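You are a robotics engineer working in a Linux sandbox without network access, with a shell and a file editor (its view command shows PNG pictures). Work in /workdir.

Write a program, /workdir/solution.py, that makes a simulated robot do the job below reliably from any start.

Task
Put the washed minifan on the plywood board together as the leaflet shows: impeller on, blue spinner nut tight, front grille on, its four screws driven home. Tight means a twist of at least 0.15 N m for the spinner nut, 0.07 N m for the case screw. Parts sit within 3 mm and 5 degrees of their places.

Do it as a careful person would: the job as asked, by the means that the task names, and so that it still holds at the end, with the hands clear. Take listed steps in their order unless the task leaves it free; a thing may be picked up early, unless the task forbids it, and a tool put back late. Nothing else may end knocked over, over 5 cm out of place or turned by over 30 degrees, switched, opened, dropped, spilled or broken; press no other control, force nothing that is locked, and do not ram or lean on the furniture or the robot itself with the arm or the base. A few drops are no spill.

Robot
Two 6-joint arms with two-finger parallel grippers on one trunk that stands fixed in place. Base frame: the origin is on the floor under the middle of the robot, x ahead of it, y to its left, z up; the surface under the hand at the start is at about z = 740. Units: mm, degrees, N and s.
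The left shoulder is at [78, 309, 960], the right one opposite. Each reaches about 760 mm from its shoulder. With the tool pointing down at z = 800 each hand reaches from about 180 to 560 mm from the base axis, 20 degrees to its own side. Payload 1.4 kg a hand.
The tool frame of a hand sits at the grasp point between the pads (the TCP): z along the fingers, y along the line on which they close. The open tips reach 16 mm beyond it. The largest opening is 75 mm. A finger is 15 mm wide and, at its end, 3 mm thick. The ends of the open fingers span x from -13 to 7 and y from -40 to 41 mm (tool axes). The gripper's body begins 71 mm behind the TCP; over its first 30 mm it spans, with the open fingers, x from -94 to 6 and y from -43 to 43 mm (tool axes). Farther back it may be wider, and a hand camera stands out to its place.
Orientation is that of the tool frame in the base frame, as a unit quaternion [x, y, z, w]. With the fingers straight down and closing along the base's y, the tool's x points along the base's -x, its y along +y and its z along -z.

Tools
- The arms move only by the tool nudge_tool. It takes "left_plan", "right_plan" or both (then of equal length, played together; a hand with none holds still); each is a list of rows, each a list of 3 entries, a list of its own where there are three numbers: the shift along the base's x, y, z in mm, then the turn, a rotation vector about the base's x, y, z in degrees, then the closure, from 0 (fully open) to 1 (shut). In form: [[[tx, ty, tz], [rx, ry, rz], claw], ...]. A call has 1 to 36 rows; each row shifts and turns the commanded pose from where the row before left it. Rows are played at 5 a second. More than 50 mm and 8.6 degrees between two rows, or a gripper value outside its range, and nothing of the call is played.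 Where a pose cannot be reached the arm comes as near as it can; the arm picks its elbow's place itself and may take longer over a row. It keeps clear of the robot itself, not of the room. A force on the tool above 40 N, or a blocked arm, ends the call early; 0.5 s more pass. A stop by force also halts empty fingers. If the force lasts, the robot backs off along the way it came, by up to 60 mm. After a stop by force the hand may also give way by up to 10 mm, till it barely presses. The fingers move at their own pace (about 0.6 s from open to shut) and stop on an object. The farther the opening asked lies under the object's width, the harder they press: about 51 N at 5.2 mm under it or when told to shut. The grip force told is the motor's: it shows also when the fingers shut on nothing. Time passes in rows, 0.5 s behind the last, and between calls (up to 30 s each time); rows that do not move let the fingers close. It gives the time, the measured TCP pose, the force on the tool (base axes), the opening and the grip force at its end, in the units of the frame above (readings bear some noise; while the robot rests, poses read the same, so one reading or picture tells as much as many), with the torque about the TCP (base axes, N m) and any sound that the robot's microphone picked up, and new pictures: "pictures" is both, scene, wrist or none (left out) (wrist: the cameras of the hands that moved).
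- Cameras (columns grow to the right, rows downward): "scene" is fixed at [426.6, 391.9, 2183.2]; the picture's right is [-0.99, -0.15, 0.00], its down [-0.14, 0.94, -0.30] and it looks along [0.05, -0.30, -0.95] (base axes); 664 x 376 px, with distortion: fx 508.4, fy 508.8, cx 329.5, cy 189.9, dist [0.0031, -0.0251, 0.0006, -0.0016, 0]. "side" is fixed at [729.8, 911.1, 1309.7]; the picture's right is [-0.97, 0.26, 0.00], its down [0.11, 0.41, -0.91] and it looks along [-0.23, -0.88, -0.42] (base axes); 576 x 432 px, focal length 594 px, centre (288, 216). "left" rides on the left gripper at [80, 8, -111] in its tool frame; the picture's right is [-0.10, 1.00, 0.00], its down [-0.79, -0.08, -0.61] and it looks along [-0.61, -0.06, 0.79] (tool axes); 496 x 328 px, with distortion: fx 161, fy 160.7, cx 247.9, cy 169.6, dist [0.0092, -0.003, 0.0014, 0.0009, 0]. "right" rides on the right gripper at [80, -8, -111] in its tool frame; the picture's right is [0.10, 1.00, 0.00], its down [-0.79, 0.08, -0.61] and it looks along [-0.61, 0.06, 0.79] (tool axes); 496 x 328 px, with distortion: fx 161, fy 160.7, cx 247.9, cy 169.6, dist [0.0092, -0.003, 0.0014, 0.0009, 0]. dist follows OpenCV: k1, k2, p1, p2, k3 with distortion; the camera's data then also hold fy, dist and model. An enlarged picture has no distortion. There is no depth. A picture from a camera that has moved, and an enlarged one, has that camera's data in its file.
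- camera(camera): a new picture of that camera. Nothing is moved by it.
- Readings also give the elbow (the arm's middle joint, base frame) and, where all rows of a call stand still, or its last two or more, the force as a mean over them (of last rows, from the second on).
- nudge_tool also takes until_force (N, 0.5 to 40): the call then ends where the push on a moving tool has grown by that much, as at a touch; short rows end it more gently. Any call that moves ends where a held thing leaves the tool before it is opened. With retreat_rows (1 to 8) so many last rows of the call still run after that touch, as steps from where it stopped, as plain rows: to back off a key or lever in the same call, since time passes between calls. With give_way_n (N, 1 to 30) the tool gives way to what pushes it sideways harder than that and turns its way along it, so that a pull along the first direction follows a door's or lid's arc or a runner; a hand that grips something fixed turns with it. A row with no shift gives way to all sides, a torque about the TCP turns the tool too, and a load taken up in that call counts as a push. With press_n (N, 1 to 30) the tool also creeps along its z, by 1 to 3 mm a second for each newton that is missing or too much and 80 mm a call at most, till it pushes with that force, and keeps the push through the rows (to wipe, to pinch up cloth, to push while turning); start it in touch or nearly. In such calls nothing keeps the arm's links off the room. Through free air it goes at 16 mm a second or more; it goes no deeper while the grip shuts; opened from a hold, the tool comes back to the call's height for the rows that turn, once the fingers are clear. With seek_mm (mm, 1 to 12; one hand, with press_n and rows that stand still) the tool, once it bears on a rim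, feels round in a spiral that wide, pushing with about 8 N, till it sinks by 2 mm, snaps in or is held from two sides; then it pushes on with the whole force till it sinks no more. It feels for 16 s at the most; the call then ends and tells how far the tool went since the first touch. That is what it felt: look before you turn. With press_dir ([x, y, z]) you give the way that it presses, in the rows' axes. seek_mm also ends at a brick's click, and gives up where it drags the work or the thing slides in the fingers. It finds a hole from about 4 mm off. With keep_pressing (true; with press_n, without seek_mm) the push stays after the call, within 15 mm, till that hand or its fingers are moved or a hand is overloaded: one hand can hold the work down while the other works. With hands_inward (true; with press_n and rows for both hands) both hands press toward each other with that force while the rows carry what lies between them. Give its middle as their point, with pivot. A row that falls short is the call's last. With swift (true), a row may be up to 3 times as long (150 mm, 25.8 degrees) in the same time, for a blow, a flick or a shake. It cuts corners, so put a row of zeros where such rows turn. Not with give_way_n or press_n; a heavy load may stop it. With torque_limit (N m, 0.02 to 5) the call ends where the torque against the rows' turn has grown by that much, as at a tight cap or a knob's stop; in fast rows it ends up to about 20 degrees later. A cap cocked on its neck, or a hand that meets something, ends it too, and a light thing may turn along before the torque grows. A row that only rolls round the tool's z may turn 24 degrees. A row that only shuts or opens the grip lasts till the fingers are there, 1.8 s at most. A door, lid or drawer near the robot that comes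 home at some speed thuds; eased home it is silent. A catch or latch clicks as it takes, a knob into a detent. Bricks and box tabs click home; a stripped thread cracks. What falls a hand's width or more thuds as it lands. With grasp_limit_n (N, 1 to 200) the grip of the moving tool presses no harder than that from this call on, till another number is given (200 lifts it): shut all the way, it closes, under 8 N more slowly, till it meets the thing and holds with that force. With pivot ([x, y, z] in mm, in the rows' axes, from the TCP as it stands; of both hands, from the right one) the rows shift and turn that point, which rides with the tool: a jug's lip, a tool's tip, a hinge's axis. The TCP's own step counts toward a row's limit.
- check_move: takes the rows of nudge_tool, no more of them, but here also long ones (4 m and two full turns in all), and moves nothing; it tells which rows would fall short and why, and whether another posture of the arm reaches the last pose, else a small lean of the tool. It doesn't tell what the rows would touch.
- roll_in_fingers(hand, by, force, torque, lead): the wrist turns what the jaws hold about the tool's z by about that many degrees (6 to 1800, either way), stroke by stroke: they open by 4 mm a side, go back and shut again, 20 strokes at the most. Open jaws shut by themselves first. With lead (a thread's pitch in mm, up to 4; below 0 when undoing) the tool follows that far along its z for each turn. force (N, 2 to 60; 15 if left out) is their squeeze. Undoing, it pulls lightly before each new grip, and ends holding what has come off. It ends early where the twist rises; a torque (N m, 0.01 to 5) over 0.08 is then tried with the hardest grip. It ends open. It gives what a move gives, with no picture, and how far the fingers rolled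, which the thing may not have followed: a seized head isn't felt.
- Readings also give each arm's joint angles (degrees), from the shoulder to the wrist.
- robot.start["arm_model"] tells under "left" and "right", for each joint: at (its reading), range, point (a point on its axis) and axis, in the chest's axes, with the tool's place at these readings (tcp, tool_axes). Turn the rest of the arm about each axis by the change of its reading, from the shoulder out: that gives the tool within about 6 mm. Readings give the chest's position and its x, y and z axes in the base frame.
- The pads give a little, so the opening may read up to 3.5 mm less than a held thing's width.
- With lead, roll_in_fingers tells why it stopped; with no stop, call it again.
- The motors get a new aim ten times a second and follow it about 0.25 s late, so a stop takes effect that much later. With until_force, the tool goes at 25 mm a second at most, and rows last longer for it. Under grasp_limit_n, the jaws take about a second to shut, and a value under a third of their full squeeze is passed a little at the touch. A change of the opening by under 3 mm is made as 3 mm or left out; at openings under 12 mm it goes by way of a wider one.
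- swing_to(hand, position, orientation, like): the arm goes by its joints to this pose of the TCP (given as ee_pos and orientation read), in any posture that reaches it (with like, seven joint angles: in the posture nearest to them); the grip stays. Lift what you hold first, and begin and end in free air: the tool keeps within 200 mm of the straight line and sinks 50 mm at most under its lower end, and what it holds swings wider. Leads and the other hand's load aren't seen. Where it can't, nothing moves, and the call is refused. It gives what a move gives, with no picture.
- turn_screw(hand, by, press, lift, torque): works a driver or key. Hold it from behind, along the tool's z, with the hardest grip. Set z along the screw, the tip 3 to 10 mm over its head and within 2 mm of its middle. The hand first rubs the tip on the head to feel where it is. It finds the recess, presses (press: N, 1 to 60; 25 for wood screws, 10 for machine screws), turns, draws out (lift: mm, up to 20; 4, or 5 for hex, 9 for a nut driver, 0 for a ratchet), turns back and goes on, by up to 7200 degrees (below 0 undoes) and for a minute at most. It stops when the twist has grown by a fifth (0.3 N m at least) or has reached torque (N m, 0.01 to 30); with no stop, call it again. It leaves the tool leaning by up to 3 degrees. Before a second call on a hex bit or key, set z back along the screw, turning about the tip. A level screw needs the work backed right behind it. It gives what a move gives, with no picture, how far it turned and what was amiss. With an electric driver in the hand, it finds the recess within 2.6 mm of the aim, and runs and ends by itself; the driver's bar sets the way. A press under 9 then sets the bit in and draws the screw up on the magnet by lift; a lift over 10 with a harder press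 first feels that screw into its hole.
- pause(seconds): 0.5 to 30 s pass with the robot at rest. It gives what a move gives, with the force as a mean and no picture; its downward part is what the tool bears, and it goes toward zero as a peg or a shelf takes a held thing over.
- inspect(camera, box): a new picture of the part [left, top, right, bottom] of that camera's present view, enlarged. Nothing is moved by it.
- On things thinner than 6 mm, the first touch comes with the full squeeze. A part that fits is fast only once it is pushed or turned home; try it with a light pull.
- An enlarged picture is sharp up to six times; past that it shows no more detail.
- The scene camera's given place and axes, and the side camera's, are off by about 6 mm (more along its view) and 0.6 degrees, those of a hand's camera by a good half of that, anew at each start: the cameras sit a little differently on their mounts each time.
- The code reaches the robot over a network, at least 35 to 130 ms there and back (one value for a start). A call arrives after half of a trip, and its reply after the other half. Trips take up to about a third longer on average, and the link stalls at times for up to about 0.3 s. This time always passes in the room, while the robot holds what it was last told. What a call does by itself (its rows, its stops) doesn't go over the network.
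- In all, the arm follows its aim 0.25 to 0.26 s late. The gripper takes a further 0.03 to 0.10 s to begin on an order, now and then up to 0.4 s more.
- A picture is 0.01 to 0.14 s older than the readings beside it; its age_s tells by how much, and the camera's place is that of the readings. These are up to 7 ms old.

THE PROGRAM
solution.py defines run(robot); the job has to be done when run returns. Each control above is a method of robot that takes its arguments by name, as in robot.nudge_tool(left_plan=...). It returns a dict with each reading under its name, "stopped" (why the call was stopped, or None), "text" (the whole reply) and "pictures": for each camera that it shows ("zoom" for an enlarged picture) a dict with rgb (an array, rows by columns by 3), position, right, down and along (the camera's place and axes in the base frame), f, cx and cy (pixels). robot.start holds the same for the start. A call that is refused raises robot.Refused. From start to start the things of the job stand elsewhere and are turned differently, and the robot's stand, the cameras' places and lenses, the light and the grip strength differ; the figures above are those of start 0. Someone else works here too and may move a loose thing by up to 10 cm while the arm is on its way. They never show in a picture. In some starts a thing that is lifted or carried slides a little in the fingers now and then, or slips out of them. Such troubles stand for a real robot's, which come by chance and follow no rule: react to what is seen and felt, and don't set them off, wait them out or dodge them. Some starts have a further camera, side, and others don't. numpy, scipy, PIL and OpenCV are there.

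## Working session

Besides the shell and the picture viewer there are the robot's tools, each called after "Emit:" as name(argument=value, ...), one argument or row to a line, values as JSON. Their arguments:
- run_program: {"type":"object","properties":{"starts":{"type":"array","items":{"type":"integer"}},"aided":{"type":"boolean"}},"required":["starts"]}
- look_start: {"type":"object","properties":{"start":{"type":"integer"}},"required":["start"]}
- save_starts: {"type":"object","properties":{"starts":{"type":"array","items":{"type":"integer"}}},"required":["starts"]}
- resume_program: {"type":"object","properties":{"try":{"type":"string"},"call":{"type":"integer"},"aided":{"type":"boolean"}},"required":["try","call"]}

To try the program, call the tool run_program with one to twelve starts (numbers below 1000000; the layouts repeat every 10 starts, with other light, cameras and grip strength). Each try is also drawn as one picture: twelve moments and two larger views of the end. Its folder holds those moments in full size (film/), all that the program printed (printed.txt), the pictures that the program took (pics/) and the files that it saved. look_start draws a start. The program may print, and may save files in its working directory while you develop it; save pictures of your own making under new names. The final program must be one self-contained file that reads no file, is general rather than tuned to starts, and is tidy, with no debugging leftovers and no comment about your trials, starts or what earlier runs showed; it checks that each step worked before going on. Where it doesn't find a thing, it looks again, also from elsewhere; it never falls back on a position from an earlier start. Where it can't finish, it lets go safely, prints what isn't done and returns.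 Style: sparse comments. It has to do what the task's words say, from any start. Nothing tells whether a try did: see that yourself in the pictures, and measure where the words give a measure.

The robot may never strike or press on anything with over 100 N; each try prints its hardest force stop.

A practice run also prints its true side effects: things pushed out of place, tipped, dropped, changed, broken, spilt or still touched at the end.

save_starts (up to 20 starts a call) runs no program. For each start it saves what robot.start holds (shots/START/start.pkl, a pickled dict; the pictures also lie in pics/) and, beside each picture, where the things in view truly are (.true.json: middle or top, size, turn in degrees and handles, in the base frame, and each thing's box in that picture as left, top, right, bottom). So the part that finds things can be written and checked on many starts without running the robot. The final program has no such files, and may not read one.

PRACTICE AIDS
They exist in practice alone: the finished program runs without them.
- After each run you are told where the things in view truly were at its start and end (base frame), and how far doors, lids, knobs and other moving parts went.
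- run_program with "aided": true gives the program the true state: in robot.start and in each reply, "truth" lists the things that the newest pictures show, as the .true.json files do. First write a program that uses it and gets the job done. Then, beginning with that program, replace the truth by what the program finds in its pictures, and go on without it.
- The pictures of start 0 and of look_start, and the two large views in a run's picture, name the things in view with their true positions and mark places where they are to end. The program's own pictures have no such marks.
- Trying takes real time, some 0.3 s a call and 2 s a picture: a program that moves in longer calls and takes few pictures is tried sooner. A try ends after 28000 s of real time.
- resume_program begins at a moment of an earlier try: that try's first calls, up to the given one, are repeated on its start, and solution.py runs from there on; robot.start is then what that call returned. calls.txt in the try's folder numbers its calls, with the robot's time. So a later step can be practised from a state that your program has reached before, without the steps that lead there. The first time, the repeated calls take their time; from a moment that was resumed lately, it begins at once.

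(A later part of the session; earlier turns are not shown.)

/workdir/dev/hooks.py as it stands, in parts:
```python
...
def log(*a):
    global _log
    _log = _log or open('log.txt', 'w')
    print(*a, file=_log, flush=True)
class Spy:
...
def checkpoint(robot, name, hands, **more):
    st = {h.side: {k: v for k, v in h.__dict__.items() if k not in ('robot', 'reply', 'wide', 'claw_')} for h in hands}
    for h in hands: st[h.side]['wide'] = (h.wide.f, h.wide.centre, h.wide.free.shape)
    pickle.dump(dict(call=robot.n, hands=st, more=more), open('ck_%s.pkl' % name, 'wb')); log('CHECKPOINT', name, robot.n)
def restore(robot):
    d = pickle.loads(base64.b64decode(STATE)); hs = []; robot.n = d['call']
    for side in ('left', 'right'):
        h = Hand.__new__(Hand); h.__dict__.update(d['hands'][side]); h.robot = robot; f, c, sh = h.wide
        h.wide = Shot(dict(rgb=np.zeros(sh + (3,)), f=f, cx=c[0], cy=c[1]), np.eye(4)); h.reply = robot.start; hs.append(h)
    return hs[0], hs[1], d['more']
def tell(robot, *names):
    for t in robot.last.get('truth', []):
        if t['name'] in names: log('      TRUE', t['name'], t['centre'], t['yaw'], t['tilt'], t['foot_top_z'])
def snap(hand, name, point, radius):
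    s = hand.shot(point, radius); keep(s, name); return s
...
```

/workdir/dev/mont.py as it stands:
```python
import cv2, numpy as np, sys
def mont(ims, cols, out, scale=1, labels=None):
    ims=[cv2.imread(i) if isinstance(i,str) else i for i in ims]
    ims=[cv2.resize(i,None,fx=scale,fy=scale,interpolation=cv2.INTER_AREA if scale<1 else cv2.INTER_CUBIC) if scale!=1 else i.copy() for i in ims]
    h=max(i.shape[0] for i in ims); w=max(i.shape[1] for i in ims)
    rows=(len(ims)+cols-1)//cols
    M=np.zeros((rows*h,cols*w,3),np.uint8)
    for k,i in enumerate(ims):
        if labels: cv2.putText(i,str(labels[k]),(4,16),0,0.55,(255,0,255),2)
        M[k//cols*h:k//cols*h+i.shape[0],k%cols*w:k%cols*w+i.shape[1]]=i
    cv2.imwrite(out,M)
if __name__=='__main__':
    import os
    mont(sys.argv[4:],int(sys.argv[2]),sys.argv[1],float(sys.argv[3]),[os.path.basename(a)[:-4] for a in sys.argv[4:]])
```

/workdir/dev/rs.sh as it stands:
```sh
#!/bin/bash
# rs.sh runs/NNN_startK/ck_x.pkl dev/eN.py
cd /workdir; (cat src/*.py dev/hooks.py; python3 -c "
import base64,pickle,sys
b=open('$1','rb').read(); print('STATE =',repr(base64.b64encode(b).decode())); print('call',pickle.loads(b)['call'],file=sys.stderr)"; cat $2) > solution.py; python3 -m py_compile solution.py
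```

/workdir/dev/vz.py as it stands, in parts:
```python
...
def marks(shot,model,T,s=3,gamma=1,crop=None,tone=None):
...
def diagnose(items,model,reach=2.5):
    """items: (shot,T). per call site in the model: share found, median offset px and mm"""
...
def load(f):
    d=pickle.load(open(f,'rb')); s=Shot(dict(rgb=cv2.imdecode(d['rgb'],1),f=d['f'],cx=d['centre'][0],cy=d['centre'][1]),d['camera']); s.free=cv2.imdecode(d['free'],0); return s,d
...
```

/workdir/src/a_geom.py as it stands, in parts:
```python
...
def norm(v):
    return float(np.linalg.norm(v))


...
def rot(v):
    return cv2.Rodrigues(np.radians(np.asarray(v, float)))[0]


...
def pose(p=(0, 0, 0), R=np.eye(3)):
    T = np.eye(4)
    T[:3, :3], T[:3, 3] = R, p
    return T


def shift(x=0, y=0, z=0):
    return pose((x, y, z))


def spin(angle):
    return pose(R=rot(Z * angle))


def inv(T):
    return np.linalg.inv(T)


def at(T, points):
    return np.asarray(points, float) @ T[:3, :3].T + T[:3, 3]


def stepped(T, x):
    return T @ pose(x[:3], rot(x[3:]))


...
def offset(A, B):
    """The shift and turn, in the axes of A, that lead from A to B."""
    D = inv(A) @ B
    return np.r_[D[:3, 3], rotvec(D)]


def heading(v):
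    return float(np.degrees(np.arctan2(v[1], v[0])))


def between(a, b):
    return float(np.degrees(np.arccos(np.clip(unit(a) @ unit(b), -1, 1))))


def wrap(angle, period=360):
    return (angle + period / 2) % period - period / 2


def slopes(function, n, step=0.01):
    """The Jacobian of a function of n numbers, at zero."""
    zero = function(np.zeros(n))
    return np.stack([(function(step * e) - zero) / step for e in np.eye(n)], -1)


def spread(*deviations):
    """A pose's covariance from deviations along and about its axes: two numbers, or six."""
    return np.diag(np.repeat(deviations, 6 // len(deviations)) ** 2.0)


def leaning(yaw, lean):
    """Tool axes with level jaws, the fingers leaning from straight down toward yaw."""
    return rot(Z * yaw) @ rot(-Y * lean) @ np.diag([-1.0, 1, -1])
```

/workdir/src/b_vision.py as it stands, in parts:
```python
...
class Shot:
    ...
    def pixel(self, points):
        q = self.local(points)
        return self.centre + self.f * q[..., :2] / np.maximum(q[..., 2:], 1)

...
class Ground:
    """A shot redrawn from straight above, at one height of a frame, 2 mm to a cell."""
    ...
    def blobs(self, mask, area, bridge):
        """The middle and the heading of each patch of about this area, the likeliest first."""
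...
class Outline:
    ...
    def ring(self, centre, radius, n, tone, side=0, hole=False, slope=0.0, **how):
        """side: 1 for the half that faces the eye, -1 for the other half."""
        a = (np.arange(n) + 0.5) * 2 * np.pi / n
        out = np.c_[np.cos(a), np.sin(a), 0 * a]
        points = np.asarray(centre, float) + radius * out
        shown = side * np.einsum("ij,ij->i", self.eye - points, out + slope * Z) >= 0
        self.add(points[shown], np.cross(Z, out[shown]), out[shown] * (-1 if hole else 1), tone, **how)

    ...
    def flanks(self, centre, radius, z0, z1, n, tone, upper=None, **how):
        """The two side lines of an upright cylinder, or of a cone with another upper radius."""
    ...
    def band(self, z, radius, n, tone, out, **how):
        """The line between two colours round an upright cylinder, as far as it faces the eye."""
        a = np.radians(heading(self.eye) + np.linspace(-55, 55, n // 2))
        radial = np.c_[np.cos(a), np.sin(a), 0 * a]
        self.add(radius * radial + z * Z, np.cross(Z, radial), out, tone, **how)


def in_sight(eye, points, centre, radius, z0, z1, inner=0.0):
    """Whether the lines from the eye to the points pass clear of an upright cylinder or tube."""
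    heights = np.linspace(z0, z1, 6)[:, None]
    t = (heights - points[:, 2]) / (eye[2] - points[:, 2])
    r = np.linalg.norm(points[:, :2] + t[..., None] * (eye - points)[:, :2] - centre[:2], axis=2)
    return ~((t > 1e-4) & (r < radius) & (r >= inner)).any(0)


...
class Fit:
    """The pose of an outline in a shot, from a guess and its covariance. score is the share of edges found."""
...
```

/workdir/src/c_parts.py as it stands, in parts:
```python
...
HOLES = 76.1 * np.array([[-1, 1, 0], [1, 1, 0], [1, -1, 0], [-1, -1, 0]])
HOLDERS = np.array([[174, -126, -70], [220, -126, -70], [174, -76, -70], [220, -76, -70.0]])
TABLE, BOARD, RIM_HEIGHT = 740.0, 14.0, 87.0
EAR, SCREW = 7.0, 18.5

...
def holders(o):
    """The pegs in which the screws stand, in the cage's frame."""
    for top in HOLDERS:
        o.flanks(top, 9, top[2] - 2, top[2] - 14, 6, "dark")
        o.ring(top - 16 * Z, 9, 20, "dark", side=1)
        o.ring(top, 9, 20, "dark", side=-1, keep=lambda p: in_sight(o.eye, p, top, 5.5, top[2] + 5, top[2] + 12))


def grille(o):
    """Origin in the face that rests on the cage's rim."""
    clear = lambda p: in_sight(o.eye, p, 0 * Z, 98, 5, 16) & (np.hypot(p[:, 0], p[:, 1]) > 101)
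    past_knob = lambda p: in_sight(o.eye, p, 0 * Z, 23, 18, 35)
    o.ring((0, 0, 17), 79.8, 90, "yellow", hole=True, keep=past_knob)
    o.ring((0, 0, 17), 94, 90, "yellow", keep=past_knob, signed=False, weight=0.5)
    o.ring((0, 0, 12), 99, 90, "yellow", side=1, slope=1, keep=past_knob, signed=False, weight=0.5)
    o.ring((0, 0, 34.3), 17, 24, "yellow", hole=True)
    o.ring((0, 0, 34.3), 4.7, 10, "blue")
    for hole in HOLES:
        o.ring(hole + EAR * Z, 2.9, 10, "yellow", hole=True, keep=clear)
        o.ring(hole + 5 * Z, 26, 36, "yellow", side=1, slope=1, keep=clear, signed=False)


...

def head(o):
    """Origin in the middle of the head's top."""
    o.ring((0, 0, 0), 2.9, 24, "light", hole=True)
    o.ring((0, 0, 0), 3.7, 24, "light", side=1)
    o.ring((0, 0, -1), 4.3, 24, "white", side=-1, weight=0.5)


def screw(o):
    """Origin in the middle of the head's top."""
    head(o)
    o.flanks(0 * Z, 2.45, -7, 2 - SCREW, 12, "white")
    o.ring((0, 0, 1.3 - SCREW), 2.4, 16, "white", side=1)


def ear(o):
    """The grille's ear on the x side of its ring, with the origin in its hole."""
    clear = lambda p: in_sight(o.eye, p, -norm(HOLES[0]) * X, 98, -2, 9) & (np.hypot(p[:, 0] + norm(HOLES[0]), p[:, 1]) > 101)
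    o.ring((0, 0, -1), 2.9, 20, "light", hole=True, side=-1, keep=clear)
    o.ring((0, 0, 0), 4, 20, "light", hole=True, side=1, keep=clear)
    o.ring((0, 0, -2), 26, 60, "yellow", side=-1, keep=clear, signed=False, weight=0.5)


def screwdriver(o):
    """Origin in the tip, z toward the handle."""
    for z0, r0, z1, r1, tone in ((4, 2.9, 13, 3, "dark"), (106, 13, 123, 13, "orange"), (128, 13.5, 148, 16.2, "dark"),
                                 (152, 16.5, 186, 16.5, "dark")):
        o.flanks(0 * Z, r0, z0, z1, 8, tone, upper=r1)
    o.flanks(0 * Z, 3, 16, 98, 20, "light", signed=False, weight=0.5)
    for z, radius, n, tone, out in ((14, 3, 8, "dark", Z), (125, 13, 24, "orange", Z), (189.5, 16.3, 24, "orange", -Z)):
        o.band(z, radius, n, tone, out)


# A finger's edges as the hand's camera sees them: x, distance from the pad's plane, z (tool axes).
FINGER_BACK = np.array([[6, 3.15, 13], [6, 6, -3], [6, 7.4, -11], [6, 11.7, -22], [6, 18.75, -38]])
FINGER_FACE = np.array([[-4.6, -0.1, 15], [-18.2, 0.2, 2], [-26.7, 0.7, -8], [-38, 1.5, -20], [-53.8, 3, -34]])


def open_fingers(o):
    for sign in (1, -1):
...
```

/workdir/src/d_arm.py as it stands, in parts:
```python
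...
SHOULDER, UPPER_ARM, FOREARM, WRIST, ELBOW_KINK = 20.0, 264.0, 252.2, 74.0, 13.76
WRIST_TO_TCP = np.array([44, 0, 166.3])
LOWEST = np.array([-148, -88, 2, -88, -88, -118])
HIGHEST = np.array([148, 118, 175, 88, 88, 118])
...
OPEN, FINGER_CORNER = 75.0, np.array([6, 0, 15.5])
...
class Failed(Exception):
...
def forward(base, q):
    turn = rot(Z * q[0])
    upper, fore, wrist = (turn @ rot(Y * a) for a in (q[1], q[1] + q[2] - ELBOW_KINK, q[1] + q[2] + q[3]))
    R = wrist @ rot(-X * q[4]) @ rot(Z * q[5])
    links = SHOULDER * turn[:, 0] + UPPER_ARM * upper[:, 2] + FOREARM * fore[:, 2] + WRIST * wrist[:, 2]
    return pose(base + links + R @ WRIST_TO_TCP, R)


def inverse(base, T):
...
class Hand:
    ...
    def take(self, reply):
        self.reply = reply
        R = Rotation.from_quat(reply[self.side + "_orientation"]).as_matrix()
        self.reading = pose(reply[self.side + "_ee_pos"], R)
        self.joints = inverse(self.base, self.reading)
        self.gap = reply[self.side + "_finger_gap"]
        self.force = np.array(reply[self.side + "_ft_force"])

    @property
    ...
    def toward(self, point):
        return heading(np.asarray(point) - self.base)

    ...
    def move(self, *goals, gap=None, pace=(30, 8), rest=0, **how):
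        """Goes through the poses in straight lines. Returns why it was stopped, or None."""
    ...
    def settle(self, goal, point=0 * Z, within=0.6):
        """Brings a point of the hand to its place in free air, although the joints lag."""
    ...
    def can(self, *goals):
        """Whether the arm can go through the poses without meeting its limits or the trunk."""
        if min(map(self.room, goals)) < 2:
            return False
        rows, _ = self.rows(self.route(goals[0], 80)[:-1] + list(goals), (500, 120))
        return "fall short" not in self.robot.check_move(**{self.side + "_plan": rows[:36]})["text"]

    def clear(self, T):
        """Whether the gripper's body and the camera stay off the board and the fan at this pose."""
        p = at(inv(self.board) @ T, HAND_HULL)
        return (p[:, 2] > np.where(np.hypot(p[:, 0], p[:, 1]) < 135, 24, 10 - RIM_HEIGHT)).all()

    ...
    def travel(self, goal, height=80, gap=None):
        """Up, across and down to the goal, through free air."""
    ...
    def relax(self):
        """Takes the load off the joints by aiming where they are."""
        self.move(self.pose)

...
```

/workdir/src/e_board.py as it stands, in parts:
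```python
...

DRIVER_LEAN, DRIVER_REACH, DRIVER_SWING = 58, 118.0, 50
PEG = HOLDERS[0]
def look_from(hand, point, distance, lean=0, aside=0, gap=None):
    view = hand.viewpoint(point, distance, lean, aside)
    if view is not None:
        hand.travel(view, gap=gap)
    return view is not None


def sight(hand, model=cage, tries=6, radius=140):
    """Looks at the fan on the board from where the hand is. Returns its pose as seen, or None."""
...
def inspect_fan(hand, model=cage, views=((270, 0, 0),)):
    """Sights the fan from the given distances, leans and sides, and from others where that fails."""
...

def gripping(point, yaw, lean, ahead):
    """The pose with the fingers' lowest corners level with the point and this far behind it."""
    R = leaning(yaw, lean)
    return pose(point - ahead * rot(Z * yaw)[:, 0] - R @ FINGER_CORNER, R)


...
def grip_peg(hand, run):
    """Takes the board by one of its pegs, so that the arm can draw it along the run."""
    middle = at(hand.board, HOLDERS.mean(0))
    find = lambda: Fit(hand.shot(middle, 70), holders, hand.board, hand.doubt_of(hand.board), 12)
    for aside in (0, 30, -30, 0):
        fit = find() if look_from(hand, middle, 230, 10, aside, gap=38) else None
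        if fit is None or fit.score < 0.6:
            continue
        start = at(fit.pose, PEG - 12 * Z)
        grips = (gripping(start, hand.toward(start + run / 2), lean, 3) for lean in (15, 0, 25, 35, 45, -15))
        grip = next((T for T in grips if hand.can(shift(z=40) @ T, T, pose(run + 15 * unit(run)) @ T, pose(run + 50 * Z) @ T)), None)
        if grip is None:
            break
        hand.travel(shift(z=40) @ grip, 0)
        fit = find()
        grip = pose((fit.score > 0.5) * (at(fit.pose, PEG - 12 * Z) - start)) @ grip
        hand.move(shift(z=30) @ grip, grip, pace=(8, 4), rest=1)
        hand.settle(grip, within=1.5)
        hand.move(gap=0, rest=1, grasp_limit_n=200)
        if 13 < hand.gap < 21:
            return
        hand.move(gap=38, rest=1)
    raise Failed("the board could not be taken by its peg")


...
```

```bash
cd /workdir && cat > dev/t23.py <<'E'
exec(open('/workdir/dev/vz.py').read())
base=np.array([60,-300,960.])
def room(T):
    q=inverse(base,T); return min((q-LOWEST).min(),(HIGHEST-q).min(),q[2]-ELBOW_KINK-8)
S=np.load('/workdir/runs/020_start2/stiff.npy'); S=np.vstack([np.load(f) for f in glob.glob('/workdir/runs/020_start*/stiff.npy')])
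free=S[(abs(S[:,:6]).max(1)<1.2)&(abs(S[:,:6]).max(1)>0)]; C=np.cov(free[:,:6].T); print(len(free),np.sqrt(C.diagonal()))
K=np.array([300,450,270,12,12,12.])
for reach in (118,155):
  for lean in (58,70,80,90):
    ok=[]
    for d in range(300,800,5):
        tip=base*(X+Y)+d*X+856*Z
        if min(room(pose(tip+reach*Z,leaning(a,lean))) for a in (-50,0,50))>3: ok.append(d)
    out=[]
    for d in (450,600):
        tip=base*(X+Y)+d*X+856*Z
        for a in (45,):
            T=pose(tip+reach*Z,leaning(a,lean)); q=inverse(base,T); p=at(inv(T),tip); J=slopes(lambda x:at(forward(base,q+x),p),6)
            out.append((np.sqrt((J@C@J.T).diagonal()),q.round(),(at(T,-WRIST_TO_TCP)-base).round()))
    print(reach,lean,ok[:1],ok[-1:],*out,sep=' ')
E
python3 dev/t23.py
```

```text
261 [0.14 0.37 0.54 0.45 0.25 0.27]
118 58 [300] [605] (array([1.45, 1.22, 1.68]), array([-13.,  14., 104.,  22.,  46., -40.]), array([367., -83., 139.])) (array([1.15, 1.44, 2.17]), array([ -9.,  50.,  49.,  38.,  43., -36.]), array([517., -83., 139.]))
118 70 [300] [645] (array([1.52, 1.25, 1.62]), array([-16.,  12., 116.,  -1.,  55., -32.]), array([ 350., -100.,  112.])) (array([1.16, 1.47, 2.12]), array([-11.,  43.,  70.,  10.,  51., -27.]), array([ 500., -100.,  112.]))
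118 80 [300] [675] (array([1.63, 1.3 , 1.52]), array([-18.,  13., 125., -27.,  61., -19.]), array([ 340., -110.,   86.])) (array([1.25, 1.52, 2.08]), array([-13.,  42.,  83., -16.,  56., -15.]), array([ 490., -110.,   86.]))
118 90 [340] [695] (array([1.79, 1.39, 1.43]), array([-19.,  20., 132., -62.,  64.,  -0.]), array([ 332., -118.,   58.])) (array([1.36, 1.58, 2.05]), array([-14.,  45.,  90., -45.,  59.,  -0.]), array([ 482., -118.,   58.]))
155 58 [300] [590] (array([1.49, 1.27, 1.69]), array([-13.,  12.,  97.,  30.,  46., -40.]), array([367., -83., 176.])) (array([1.34, 1.49, 2.18]), array([ -9.,  53.,  34.,  50.,  43., -36.]), array([517., -83., 176.]))
155 70 [300] [630] (array([1.5 , 1.3 , 1.66]), array([-16.,   9., 110.,   8.,  55., -32.]), array([ 350., -100.,  149.])) (array([1.23, 1.52, 2.12]), array([-11.,  42.,  64.,  18.,  51., -27.]), array([ 500., -100.,  149.]))
155 80 [300] [665] (array([1.57, 1.34, 1.57]), array([-18.,   9., 121., -19.,  61., -19.]), array([ 340., -110.,  123.])) (array([1.26, 1.57, 2.07]), array([-13.,  39.,  78.,  -9.,  56., -15.]), array([ 490., -110.,  123.]))
155 90 [300] [690] (array([1.72, 1.44, 1.45]), array([-19.,  14., 129., -53.,  64.,  -0.]), array([ 332., -118.,   95.])) (array([1.34, 1.65, 2.04]), array([-14.,  41.,  87., -38.,  59.,  -0.]), array([ 482., -118.,   95.]))
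```

```bash
cd /workdir && cat > dev/t22.py <<'E'
exec(open('/workdir/dev/vz.py').read())
r='/workdir/runs/021_start2/'
ck=pickle.load(open(r+'ck_s_over.pkl','rb')); held=ck['more']['held']@shift(z=SCREW)
hf=load(r+'f002_holders.pkl')[1]['pose']; out=[]; items=[]
def peg(o):
    o.flanks(0*Z,9,-14,-26,16,"dark")
    o.ring((0,0,-27.5),9,40,"dark",side=1)
    o.ring((0,0,-11.5),9,40,"dark",side=-1,keep=lambda p: in_sight(o.eye,p,0*Z,5.5,-6,1))
def both(o):
    o.flanks(0*Z,9,-14,-26,16,"dark")
    o.ring((0,0,-27.5),9,40,"dark",side=1)
    o.ring((0,0,-11.5),9,40,"dark",side=-1,keep=lambda p: in_sight(o.eye,p,0*Z,5.5,-6,1))
    o.ring((0, 0, 0), 2.9, 24, "light", hole=True, side=1)
    o.ring((0, 0, 0), 2.9, 24, "light", hole=True, side=-1)
    o.ring((0, 0, 0), 3.7, 24, "light", side=1)
    o.ring((0, 0, 0), 3.7, 24, "light", side=-1,signed=False)
    o.flanks(0 * Z, 2.45, -8, -10.5, 5, "white")
for n in ('s_hover','s_around'):
    s,d=load(r+n+'.pkl'); m=d['meta']
    g=hf@pose(HOLDERS[2]+11.5*Z)
    f=Fit(s,peg,g,spread(2,.2),6); print(n,f.score,f.count,offset(g,f.pose),np.sqrt(np.linalg.inv(f.information+np.linalg.inv(spread(2,.2))).diagonal()),'in hand',offset(m['hand']@held,f.pose))
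    diagnose([(s,f.pose)],both,5)
    f2=Fit(s,head,f.pose,spread(.5,.2),6); print(f2.score,offset(f.pose,f2.pose)); diagnose([(s,f2.pose)],both,3)
    im=marks(s,both,f.pose,3,.8); u,v=s.pixel(at(f.pose,-12*Z))*3; out.append(cv2.getRectSubPix(im,(430,720),(u,v)))
mont(out,4,'/workdir/v/a.png')
E
python3 dev/t22.py
```

```text
s_hover 0.8525122017255736 63 [ 0.32 -0.69  1.03 -0.01 -0.02 -0.  ] [0.07 0.31 0.29 0.2  0.17 0.2 ] in hand [  1.6   -4.18 -31.13   0.98  -0.11   0.21]
  32 found 1.00 px  0.04 mm  0.01 mad 0.09 con 0.44 | o.flanks(0*Z,9,-14,-26,16,"dark")
  19 found 1.00 px -0.01 mm -0.00 mad 0.15 con 0.45 | o.ring((0,0,-27.5),9,40,"dark",side=1)
  12 found 1.00 px  3.18 mm  0.51 mad 1.33 con 0.37 | o.ring((0,0,-11.5),9,40,"dark",side=-1,keep=lambda p: in_sight(o.eye,p,0*Z,5.5,-
  12 found 0.50 px  0.69 mm  0.10 mad 3.36 con 0.12 | o.ring((0, 0, 0), 2.9, 24, "light", hole=True, side=1)
  12 found 1.00 px  1.04 mm  0.16 mad 1.52 con 0.24 | o.ring((0, 0, 0), 2.9, 24, "light", hole=True, side=-1)
  12 found 0.92 px  1.21 mm  0.18 mad 1.08 con 0.24 | o.ring((0, 0, 0), 3.7, 24, "light", side=1)
  12 found 1.00 px  1.90 mm  0.30 mad 1.50 con 0.42 | o.ring((0, 0, 0), 3.7, 24, "light", side=-1,signed=False)
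  10 found 1.00 px  0.35 mm  0.06 mad 0.26 con 0.41 | o.flanks(0 * Z, 2.45, -8, -10.5, 5, "white")
0.8084149656096142 [-0.16  0.74  0.78 -0.04 -0.01  0.  ]
  32 found 1.00 px  0.24 mm  0.04 mad 0.68 con 0.43 | o.flanks(0*Z,9,-14,-26,16,"dark")
  19 found 0.58 px  1.24 mm  0.19 mad 0.89 con 0.07 | o.ring((0,0,-27.5),9,40,"dark",side=1)
  12 found 1.00 px -0.58 mm -0.09 mad 0.46 con 0.41 | o.ring((0,0,-11.5),9,40,"dark",side=-1,keep=lambda p: in_sight(o.eye,p,0*Z,5.5,-
  12 found 1.00 px  0.27 mm  0.04 mad 0.26 con 0.98 | o.ring((0, 0, 0), 2.9, 24, "light", hole=True, side=1)
  12 found 1.00 px  0.48 mm  0.08 mad 0.08 con 0.52 | o.ring((0, 0, 0), 2.9, 24, "light", hole=True, side=-1)
  12 found 1.00 px -0.21 mm -0.03 mad 0.10 con 0.29 | o.ring((0, 0, 0), 3.7, 24, "light", side=1)
  12 found 1.00 px -0.53 mm -0.08 mad 0.09 con 0.47 | o.ring((0, 0, 0), 3.7, 24, "light", side=-1,signed=False)
  10 found 1.00 px  0.68 mm  0.11 mad 0.25 con 0.42 | o.flanks(0 * Z, 2.45, -8, -10.5, 5, "white")
s_around 0.7415367186805825 67 [-1.13 -1.17  2.89 -0.   -0.09 -0.  ] [0.07 0.3  0.14 0.2  0.17 0.2 ] in hand [-0.76 -0.49  3.19  0.61 -0.12 -0.16]
  32 found 1.00 px  0.01 mm  0.00 mad 0.10 con 0.49 | o.flanks(0*Z,9,-14,-26,16,"dark")
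  19 found 0.79 px  3.94 mm  0.59 mad 1.23 con 0.50 | o.ring((0,0,-27.5),9,40,"dark",side=1)
  16 found 1.00 px  0.02 mm  0.00 mad 0.08 con 0.55 | o.ring((0,0,-11.5),9,40,"dark",side=-1,keep=lambda p: in_sight(o.eye,p,0*Z,5.5,-
  12 found 1.00 px  1.44 mm  0.21 mad 0.25 con 0.93 | o.ring((0, 0, 0), 2.9, 24, "light", hole=True, side=1)
  12 found 1.00 px -0.53 mm -0.08 mad 0.26 con 0.85 | o.ring((0, 0, 0), 2.9, 24, "light", hole=True, side=-1)
  12 found 1.00 px -1.09 mm -0.16 mad 0.22 con 0.87 | o.ring((0, 0, 0), 3.7, 24, "light", side=1)
  12 found 1.00 px -1.23 mm -0.18 mad 0.95 con 0.47 | o.ring((0, 0, 0), 3.7, 24, "light", side=-1,signed=False)
  10 found 1.00 px  0.55 mm  0.08 mad 0.36 con 0.42 | o.flanks(0 * Z, 2.45, -8, -10.5, 5, "white")
0.8174326679531941 [-0.11  0.22  0.09 -0.05 -0.    0.  ]
  32 found 1.00 px -0.05 mm -0.01 mad 0.63 con 0.50 | o.flanks(0*Z,9,-14,-26,16,"dark")
  19 found 0.68 px  1.38 mm  0.21 mad 1.67 con 0.07 | o.ring((0,0,-27.5),9,40,"dark",side=1)
  16 found 1.00 px -0.80 mm -0.12 mad 0.31 con 0.57 | o.ring((0,0,-11.5),9,40,"dark",side=-1,keep=lambda p: in_sight(o.eye,p,0*Z,5.5,-
  12 found 1.00 px  0.40 mm  0.06 mad 0.18 con 0.86 | o.ring((0, 0, 0), 2.9, 24, "light", hole=True, side=1)
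  12 found 1.00 px  0.44 mm  0.06 mad 0.18 con 0.75 | o.ring((0, 0, 0), 2.9, 24, "light", hole=True, side=-1)
  12 found 1.00 px -0.12 mm -0.02 mad 0.16 con 0.81 | o.ring((0, 0, 0), 3.7, 24, "light", side=1)
  12 found 1.00 px -2.12 mm -0.32 mad 1.10 con 0.45 | o.ring((0, 0, 0), 3.7, 24, "light", side=-1,signed=False)
  10 found 1.00 px  0.43 mm  0.07 mad 0.23 con 0.38 | o.flanks(0 * Z, 2.45, -8, -10.5, 5, "white")
```

View /workdir/v/a.png

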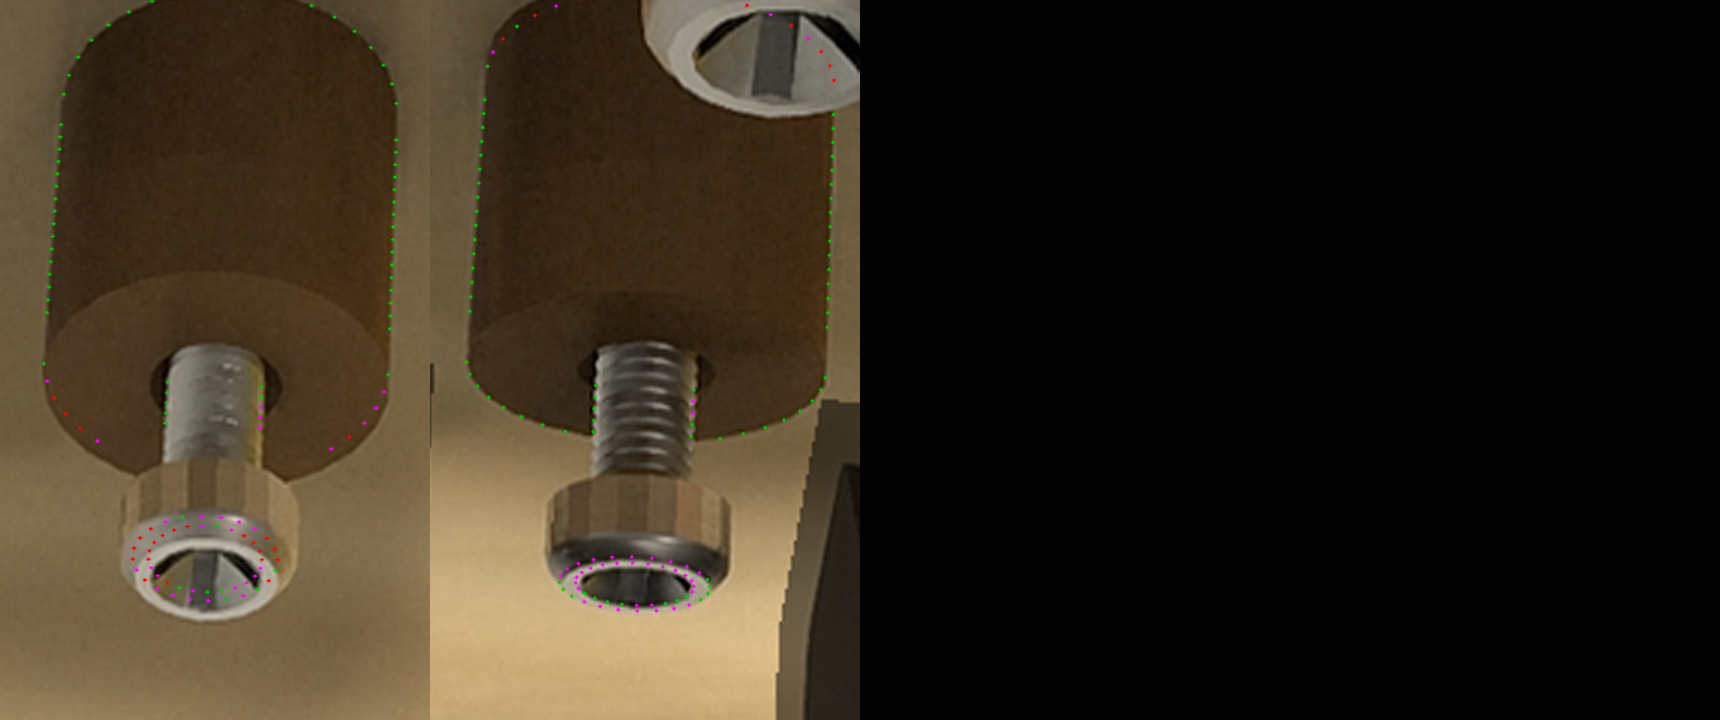

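```bash
cd /workdir && python3 - <<'E'
s=open('src/c_parts.py').read()
s=s.replace('o.ring(top - 16 * Z, 9, 20, "dark", side=1)','o.ring(top - 17 * Z, 9, 20, "dark", side=1)')
s=s.replace('''        o.ring(hole + EAR * Z, 2.9, 10, "yellow", hole=True, keep=clear)
''','''        o.ring(hole + (EAR - 1) * Z, 2.9, 10, "light", hole=True, side=-1, keep=clear)
''')
a=s.index('def head(o):'); b=s.index('# A finger')
s=s[:a]+'''def head(o):
    """Origin in the middle of the top of a screw's head."""
    o.ring((0, 0, 0), 2.85, 24, "light", hole=True)
    o.ring((0, 0, 0), 3.65, 24, "light", side=1)
    o.ring((0, 0, -1), 4.4, 24, "white", side=-1, weight=0.5)


def screw(o):
    head(o)
    o.flanks(0 * Z, 2.5, -7, 2 - SCREW, 12, "white")
    o.ring((0, 0, 1.3 - SCREW), 2.45, 16, "white", side=1)


def screw_in_holder(o):
    head(o)
    o.flanks(0 * Z, 2.5, -7.5, -10.5, 4, "white")
    o.flanks(0 * Z, 9, -14, -26, 10, "dark")
    o.ring((0, 0, -STANDING - 17), 9, 24, "dark", side=1)
    o.ring((0, 0, -STANDING), 9, 24, "dark", side=-1, keep=lambda p: in_sight(o.eye, p, 0 * Z, 5.5, -6, 1))


def driver_tip(o):
    """Origin in the tip, z toward the handle."""
    o.flanks(0 * Z, 2.9, 4, 13, 8, "dark", upper=3)
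    o.band(14, 3, 8, "dark", Z)
    o.flanks(0 * Z, 3, 16, 98, 20, "light", signed=False, weight=0.5)
    o.flanks(0 * Z, 13, 106, 123, 8, "orange")
    o.band(125, 13, 24, "orange", Z)


def screwdriver(o):
    driver_tip(o)
    o.flanks(0 * Z, 13.5, 128, 148, 8, "dark", upper=16.2)
    o.flanks(0 * Z, 16.5, 152, 186, 8, "dark")
    o.band(189.5, 16.3, 24, "orange", -Z)


'''+s[b:]
s=s.replace("EAR, SCREW = 7.0, 18.5","EAR, SCREW, HEAD, STANDING = 7.0, 18.5, 4.5, 11.6")
open('src/c_parts.py','w').write(s)

s=open('src/a_geom.py').read()
s=s.replace('''def leaning(''','''def carried(doubt, T):
    """The covariance of G @ T, given that of G."""
    slope = slopes(lambda x: offset(T, stepped(np.eye(4), x) @ T), 6)
    return slope @ doubt @ slope.T


def leaning(''')
open('src/a_geom.py','w').write(s)

s=open('src/e_board.py').read()
s=s.replace("58, 118.0, 50","70, 157.0, 50")
s=s.replace('''def gripping(point, yaw, lean, ahead):
    """The pose with the fingers' lowest corners level with the point and this far behind it."""
    R = leaning(yaw, lean)
    return pose(point - ahead * rot(Z * yaw)[:, 0] - R @ FINGER_CORNER, R)''','''def gripping(point, yaw, lean):
    """The pose with the fingers' lowest corners level with the point and their pads over it."""
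    R = leaning(yaw, lean)
    return pose(point - min(6 - lean / 8, 4) * rot(Z * yaw)[:, 0] - R @ FINGER_CORNER, R)''')
s=s.replace("hand.toward(start + run / 2), lean, 3)","hand.toward(start + run / 2), lean)")
open('src/e_board.py','w').write(s)
E
cat > src/f_loose.py <<'E'


# ---------------------------------------------------------------- loose things

class Part:
    """A loose thing: its outline, the ball round it, where the fingers take it, and how it lies on the board."""

    def __init__(self, name, model, middle, radius, grip, width, patch=None, side=1, turns=(0,), rest=np.eye(4)):
        self.name, self.model, self.middle, self.radius = name, model, middle * Z, radius
        self.grip, self.width, self.opening = grip * Z, width, min(width + min(24, 1.5 * width), OPEN)
        self.patch, self.side, self.turns, self.rest = patch, side, turns, rest


IMPELLER = Part("impeller", impeller, 22, 35, 18, 32, (Ground.white, 8500, 10))
NUT = Part("spinner nut", nut, 10, 25, 6.5, 27.5, (Ground.blue, 800, 2), -1)
GRILLE = Part("grille", grille, 15, 140, 21, 42, (Ground.yellow, 36000, 14), -1, (0, 30, 60), shift(z=4.7))
DRIVER = Part("screwdriver", screwdriver, 102, 120, DRIVER_REACH, 32, (Ground.black, 2100, 4), 1, (0, 180),
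              pose((-157, 0, 7), rot(Y * 87.5)))
STANDING_SCREW = Part("screw", screw_in_holder, -14, 18, -7, 9)
HELD_SCREW = Part("screw", screw, -9, 12, -7, 9)


def look(hand, part, guess, doubt, tries=3):
    """The part's pose as the hand sees it near the guess, or None."""
    radius = part.radius + 2.5 * np.sqrt(doubt[0, 0])
    fit = Fit(hand.shot(at(guess, part.middle), radius), part.model, guess, doubt, tries)
    return fit.pose if fit.score > 0.55 and fit.count > 30 else None


def search(hand, part):
    """Looks over the board for the part, then at it from close by."""
    mask, area, bridge = part.patch
    doubt = carried(spread(12, 12, 6, 0.6, 0.6, 10 if len(part.turns) > 1 else 0.1), part.rest)
    for x, y in ((200, -20), (100, -130), (280, 60), (0, 100), (-150, -100), (-250, 60)):
        if not look_from(hand, at(hand.board, (part.side * x, y, -RIM_HEIGHT)), 380, 5, gap=OPEN):
            continue
        ground = Ground(hand.shot(), hand.board, at(part.rest, part.middle)[2] - RIM_HEIGHT, 500, 300)
        ground.seen &= np.linalg.norm(ground.points[..., :2], axis=2) > 125
        for point, way in list(ground.blobs(mask(ground), area, bridge))[:3]:
            if not look_from(hand, at(hand.board, point), 170 + part.radius, 5):
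                continue
            shot = hand.shot(at(hand.board, point), 1.2 * part.radius + 30)
            guesses = [hand.board @ shift(*point[:2], -RIM_HEIGHT) @ spin(way + a) @ part.rest for a in part.turns]
            fit = max((Fit(shot, part.model, guess, doubt, 6) for guess in guesses), key=lambda fit: fit.score)
            if fit.score > 0.55 and fit.count > 40:
                return fit.pose
    raise Failed(f"the {part.name} was not found")


def least_lean(hand, points, swings=(0,)):
    """The most upright lean at which the hand reaches all the points, also when swung round them."""
    reaches = lambda lean: all(hand.room(gripping(p, hand.toward(p) + a, lean)) > 4 for p in points for a in swings)
    return next((lean for lean in range(10, 48, 2) if reaches(lean)), 48)


def comes_down(hand, grip):
    return hand.clear(grip) and hand.can(shift(z=35) @ grip, grip)


def upright_grip(hand, part, seen, place, swings=(0,)):
    """A way to take the standing part, as a function of its pose, with which it can be stood at the place."""
    point = at(seen, part.grip)
    lean = max(least_lean(hand, [point + 35 * Z]), least_lean(hand, [place + part.grip + z * Z for z in (0, 45)], swings))
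    for aside in sorted(range(-90, 91, 15), key=abs):
        yaw = hand.toward(point) + aside
        if comes_down(hand, gripping(point, yaw, lean)):
            return lambda T: gripping(at(T, part.grip), yaw, lean)
    return None


def holds(hand, part):
    return abs(hand.gap + 1.5 - part.width) < 3.5


def take(hand, part, seen, grip, force=35):
    """Takes the part up from about where it was seen. Returns its pose in the hand, or None."""
    hand.travel(shift(z=35) @ grip(seen), gap=part.opening)
    seen = look(hand, part, seen, carried(spread(5, 5, 4, 0.5, 0.5, 1), part.rest))
    if seen is None:
        return None
    hand.move(shift(z=20) @ grip(seen), grip(seen), pace=(7, 4), rest=1)
    for _ in range(2):
        hand.settle(grip(seen), within=0.8)
        before, closer = grip(seen), look(hand, part, seen, carried(spread(1.5, 0.4), part.rest))
        seen = seen if closer is None else closer
        if norm(offset(before, grip(seen))[:3]) < 1.5:
            break
    held = inv(hand.pose) @ seen
    held[1, 3] -= at(held, part.grip)[1]
    hand.move(gap=0, rest=1, grasp_limit_n=force)
    if holds(hand, part) and not hand.move(shift(z=25) @ hand.pose, pace=(5, 4)) and holds(hand, part):
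        return held
    hand.move(gap=part.opening, rest=1)
    return None


def pick(hand, part, place, swings=(0,)):
    for _ in range(4):
        seen = search(hand, part)
        grip = upright_grip(hand, part, seen, place, swings)
        if grip is None:
            raise Failed(f"the {part.name} lies out of reach")
        held = take(hand, part, seen, grip)
        if held is not None:
            return held
    raise Failed(f"the {part.name} could not be picked up")


class Load:
    """A part in a hand, to be brought upright over a spot of the fan. Heights are those of its origin over the rim."""

    def __init__(self, hand, part, held, spot=0 * Z):
        self.hand, self.part, self.held, self.spot, self.frame = hand, part, held, spot, hand.board
        self.yaw = hand.toward(at(hand.board, spot))

    def goal(self, z, swing=0, aside=0 * Z):
        T = self.frame @ pose(self.spot + aside + z * Z)
        now = heading(np.cross((T @ inv(self.held))[:3, 1], Z))
        turn = self.yaw + swing - now
        return T @ spin(turn - wrap(turn, 90) if self.part is GRILLE else turn) @ inv(self.held)

    def place(self):
        return at(inv(self.frame) @ self.hand.pose, self.held[:3, 3]) - self.spot

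    def in_hand(self):
        """Looks how the part sits in the fingers. False if it is not there."""
        for doubt, tries in ((spread(1, 1.5), 3), (spread(5, 5), 18)) if holds(self.hand, self.part) else ():
            seen = look(self.hand, self.part, self.hand.pose @ self.held, carried(doubt, pose(-self.part.grip)), tries)
            if seen is not None:
                self.held = inv(self.hand.pose) @ seen
                return True
        return False

    def set_on(self, model, hover, above, passed, swing=0):
        """Carries the part over the fan and lowers it till it has passed a height, anew where it catches."""
        hand, ahead = self.hand, rot(Z * (self.yaw + swing)) @ X @ self.frame[:3, :3]
        hand.travel(self.goal(hover, swing), 110)
        for step in (0, 0, 1.5, -1.5):
            if not self.in_hand():
                return False
            seen = sight(hand, model)
            self.frame = hand.board if seen is None else seen
            hand.settle(self.goal(above, swing, step * ahead), self.held[:3, 3])
            hand.move(self.goal(passed - 4, swing, step * ahead), pace=(2, 2), rest=1)
            if self.place()[2] < passed:
                return holds(hand, self.part)
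            hand.move(self.goal(hover, swing), pace=(5, 4))
        raise Failed(f"the {self.part.name} does not go into its place")

    def let_go(self, opening=None):
        self.hand.relax()
        self.hand.move(gap=opening or self.part.opening, rest=1)
        self.hand.move(shift(z=15) @ self.hand.pose, shift(z=45) @ self.hand.pose, pace=(8, 4))
E
cat > src/g_fan.py <<'E'


# ---------------------------------------------------------------- impeller, nut and grille

IMPELLER_SEAT, NUT_SEAT, NUT_TWIST = -41, -11, 0.3


def sits(hand, part, z, model=cage):
    """The offset of the part from its seat at this height, as a look from above shows it, or None."""
    seat = inspect_fan(hand, model, ((230, 15, 0),)) @ shift(z=z)
    seen = look(hand, part, seat, spread(1, 1, 4, 0.5, 0.5, 0.1), 6)
    return None if seen is None else offset(seat, seen)


def put_impeller(hand):
    for _ in range(4):
        load = Load(hand, IMPELLER, pick(hand, IMPELLER, at(hand.board, IMPELLER_SEAT * Z)))
        if load.set_on(cage, 25, 4, -6):
            hand.move(load.goal(IMPELLER_SEAT - 5), pace=(3, 2), rest=1)
        load.let_go()
        miss = sits(hand, IMPELLER, IMPELLER_SEAT)
        if miss is not None and norm(miss[:3]) < 3:
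            return
    raise Failed("the impeller is not on its shaft")


def arc(T, start, end, pose_at):
    return [pose_at(a) for a in np.linspace(start, end, int(np.ceil(abs(end - start) / T)) + 1)[1:]]


def put_nut(hand):
    for _ in range(4):
        load = Load(hand, NUT, pick(hand, NUT, at(hand.board, NUT_SEAT * Z), (-45, 45)))
        if load.set_on(cage, 12, 4, -3.5, 45):
            return run_nut_down(load)
        load.let_go()
    raise Failed("the spinner nut is not on the shaft")


def run_nut_down(load):
    hand, z = load.hand, load.place()[2] - 1.5
    for _ in range(45):
        turned = lambda a: load.goal(z, a)
        if hand.move(*arc(7.5, 45, -45, turned), torque_limit=0.15) or hand.twist > 0.15:
            start = load.swing()
            for swing in np.arange(start - 5, max(start - 50, -55), -5):
                hand.move(turned(swing), rest=2)
                if hand.twist > NUT_TWIST:
                    return load.let_go()
        z = max(z - 0.25, NUT_SEAT)
        hand.move(gap=38, rest=1)
        hand.move(*arc(15, load.swing(), 45, turned), pace=(50, 20), swift=True)
        hand.move(gap=0, rest=1)
    raise Failed("the spinner nut does not come tight")


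def put_grille(hand):
    for _ in range(4):
        load = Load(hand, GRILLE, pick(hand, GRILLE, hand.board[:3, 3]))
        if load.set_on(cage, 30, 8, 2):
            return load.let_go()
        load.let_go()
    raise Failed("the grille is not on the cage")
E
cat > src/h_screws.py <<'E'


# ---------------------------------------------------------------- the screws

def put_screw(hand, full, hole):
    """Takes a screw from the farthest of the full holders that suits, and stands it in the hole."""
    distance = lambda k: norm(at(hand.board, HOLDERS[k]) - hand.base)
    for k in 2 * sorted(full, key=distance, reverse=True):
        seen = hand.board @ pose(HOLDERS[k] + STANDING * Z)
        grip = upright_grip(hand, STANDING_SCREW, seen, at(hand.board, hole + SCREW * Z))
        held = None if grip is None else take(hand, STANDING_SCREW, seen, grip)
        if held is not None:
            full.remove(k)
            load = Load(hand, HELD_SCREW, held, hole + SCREW * Z)
            if load.set_on(grille, 22, 11, 3):
                return load.let_go(13.5)
    raise Failed("a screw could not be put in")


def handle_grip(turn, lean):
    """A grip on the lying screwdriver, as a function of its pose. With turn 180 the tip is on the camera's side."""
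    return lambda T: pose(at(T, DRIVER.grip) + 6 * Z, leaning(heading(-T[:3, 2]) + turn, lean))


DRIVING_GRIP = handle_grip(180, DRIVER_LEAN - 90)
CARRYING_GRIPS = [handle_grip(turn, lean) for lean in (0, 20, 35, -20) for turn in (0, 180)]


def free_places(hand, near):
    """Poses in which the screwdriver lies free on the board and the driving grip reaches it, the least turned first."""
    places = [shift(x, y, -RIM_HEIGHT) @ spin(a) @ shift(x=55) @ DRIVER.rest
              for x in (230, 260, 290) for y in (0, 30, 60) for a in range(0, 360, 15)]
    for place in sorted(places, key=lambda T: between(T[:3, 2], near[:3, 2]) + 0.2 * norm(T[:2, 3] - near[:2, 3])):
        p = at(place, np.linspace(0, 205, 12)[:, None] * Z)[:, :2]
        free = (abs(p) < (355, 140)).all() and np.hypot(*p.T).min() > 145
        if free and np.linalg.norm(p[:, None] - HOLDERS[:, :2], axis=2).min() > 55:
            grip = DRIVING_GRIP(hand.board @ place)
            if min(hand.room(grip), hand.room(shift(z=35) @ grip)) > 14 and comes_down(hand, grip):
                yield place


def lay_driver(load, place):
    """Lays the screwdriver down at a pose on the board."""
    hand = load.hand
    goal = lambda z: hand.board @ shift(z=z) @ place @ inv(load.held)
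    hand.travel(goal(25), 110)
    if load.in_hand():
        hand.move(goal(-4), pace=(3, 2), rest=1)
    load.let_go()


def move_driver(hand, seen, places):
    """Moves the screwdriver to the first of the places to which a grip leads. Returns that place, or None."""
    grips = [grip for grip in CARRYING_GRIPS if comes_down(hand, grip(seen))]
    for place in places:
        for grip in (grip for grip in grips if comes_down(hand, grip(hand.board @ place))):
            held = take(hand, DRIVER, seen, grip)
            if held is not None:
                lay_driver(Load(hand, DRIVER, held), place)
            return place
    raise Failed("the screwdriver lies out of reach")


def take_driver(hand):
    for _ in range(6):
        seen = search(hand, DRIVER)
        if hand.room(DRIVING_GRIP(seen)) < 5 or not comes_down(hand, DRIVING_GRIP(seen)):
            move_driver(hand, seen, free_places(hand, inv(hand.board) @ seen))
            continue
        held = take(hand, DRIVER, seen, DRIVING_GRIP, 200)
        if held is not None:
            return Load(hand, DRIVER, held)
    raise Failed("the screwdriver could not be picked up")
E
python3 - <<'E'
s=open('/workdir/src/d_arm.py').read()
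s=s.replace('''        self.force = np.array(reply[self.side + "_ft_force"])
''','''        self.force, self.twist = np.array(reply[self.side + "_ft_force"]), reply[self.side + "_moment"][2]
''')
open('/workdir/src/d_arm.py','w').write(s)
s=open('/workdir/src/f_loose.py').read()
s=s.replace('''    def in_hand(self):''','''    def swing(self):
        return wrap(heading(np.cross(self.hand.pose[:3, 1], Z)) - self.yaw)

    def in_hand(self):''')
open('/workdir/src/f_loose.py','w').write(s)
E
cat > dev/e18.py <<'E'
def run(robot):
    robot=Spy(robot); L,R,more=restore(robot); h=R; home=more['home']
    inspect_fan(h,grille); full=[0,1,2,3]
    for hole in sorted(HOLES,key=lambda p:-norm(at(h.board,p)-h.base)):
        log('HOLE',hole); put_screw(h,full,hole); snap(h,'in_%d'%len(full),at(h.board,hole+12*Z),20); tell(robot,'case screw','front grille')
    checkpoint(robot,'screws',(L,R),home=home)
    load=take_driver(h); log('held',load.held[:3,3],load.held[:3,2]); load.in_hand(); tell(robot,'cross screwdriver')
    checkpoint(robot,'driver',(L,R),home=home,held=load.held)
E
dev/rs.sh runs/020_start2/ck_grille.pkl dev/e18.py
```

```text
call 108
```

Emit:
resume_program(
  try="020_start2",
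  call=108,
  aided=true,
)

```text
start 2: the program crashed; ended at 261 s after 78 calls; force stops 0; side effects: none; picture: runs/023_start2/film.png
truly, at the start (base frame, mm): fan impeller middle [661.0, -109.0, 769.0], turned -76.0 degrees; front grille middle [480.0, 321.0, 773.0], turned -76.0 degrees; spinner nut middle [377.0, 149.0, 763.0], turned -9.0 degrees; case screw middle [458.0, -122.0, 773.0], turned -76.0 degrees; case screw middle [517.0, -154.0, 773.0], turned -76.0 degrees; case screw middle [469.0, -166.0, 773.0], turned -76.0 degrees; cross screwdriver middle [615.0, -238.0, 769.0], turned 14.0 degrees; motor cage middle [547.0, 80.0, 797.0], turned -76.0 degrees; fan board middle [539.0, 78.0, 780.0], turned -76.0 degrees
truly, at the end (base frame, mm): fan impeller middle [605.0, -213.0, 769.0], turned -76.0 degrees; front grille middle [484.0, -28.0, 854.0], turned -77.0 degrees; spinner nut middle [322.0, 46.0, 763.0], turned -10.0 degrees; case screw middle [574.0, -85.0, 846.0], turned 30.0 degrees; case screw middle [392.0, 29.0, 846.0], turned -44.0 degrees; case screw middle [540.0, 63.0, 846.0], turned -49.0 degrees; case screw middle [406.0, -302.0, 757.0], turned -15.0 degrees; motor cage middle [492.0, -26.0, 797.0], turned -77.0 degrees; fan board middle [483.0, -28.0, 780.0], turned -77.0 degrees; cross screwdriver middle [557.0, -344.0, 769.0], turned 14.0 degrees; fan leaflet middle [824.0, 102.0, 873.0], turned -80.0 degrees
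Traceback (most recent call last):
  File "solution.py", line 1241, in run
    log('HOLE',hole); put_screw(h,full,hole); snap(h,'in_%d'%len(full),at(h.board,hole+12*Z),20); tell(robot,'case screw','front grille')
                      ~~~~~~~~~^^^^^^^^^^^^^
  File "solution.py", line 1106, in put_screw
    raise Failed("a screw could not be put in")
<run_path>.Failed: a screw could not be put in
```

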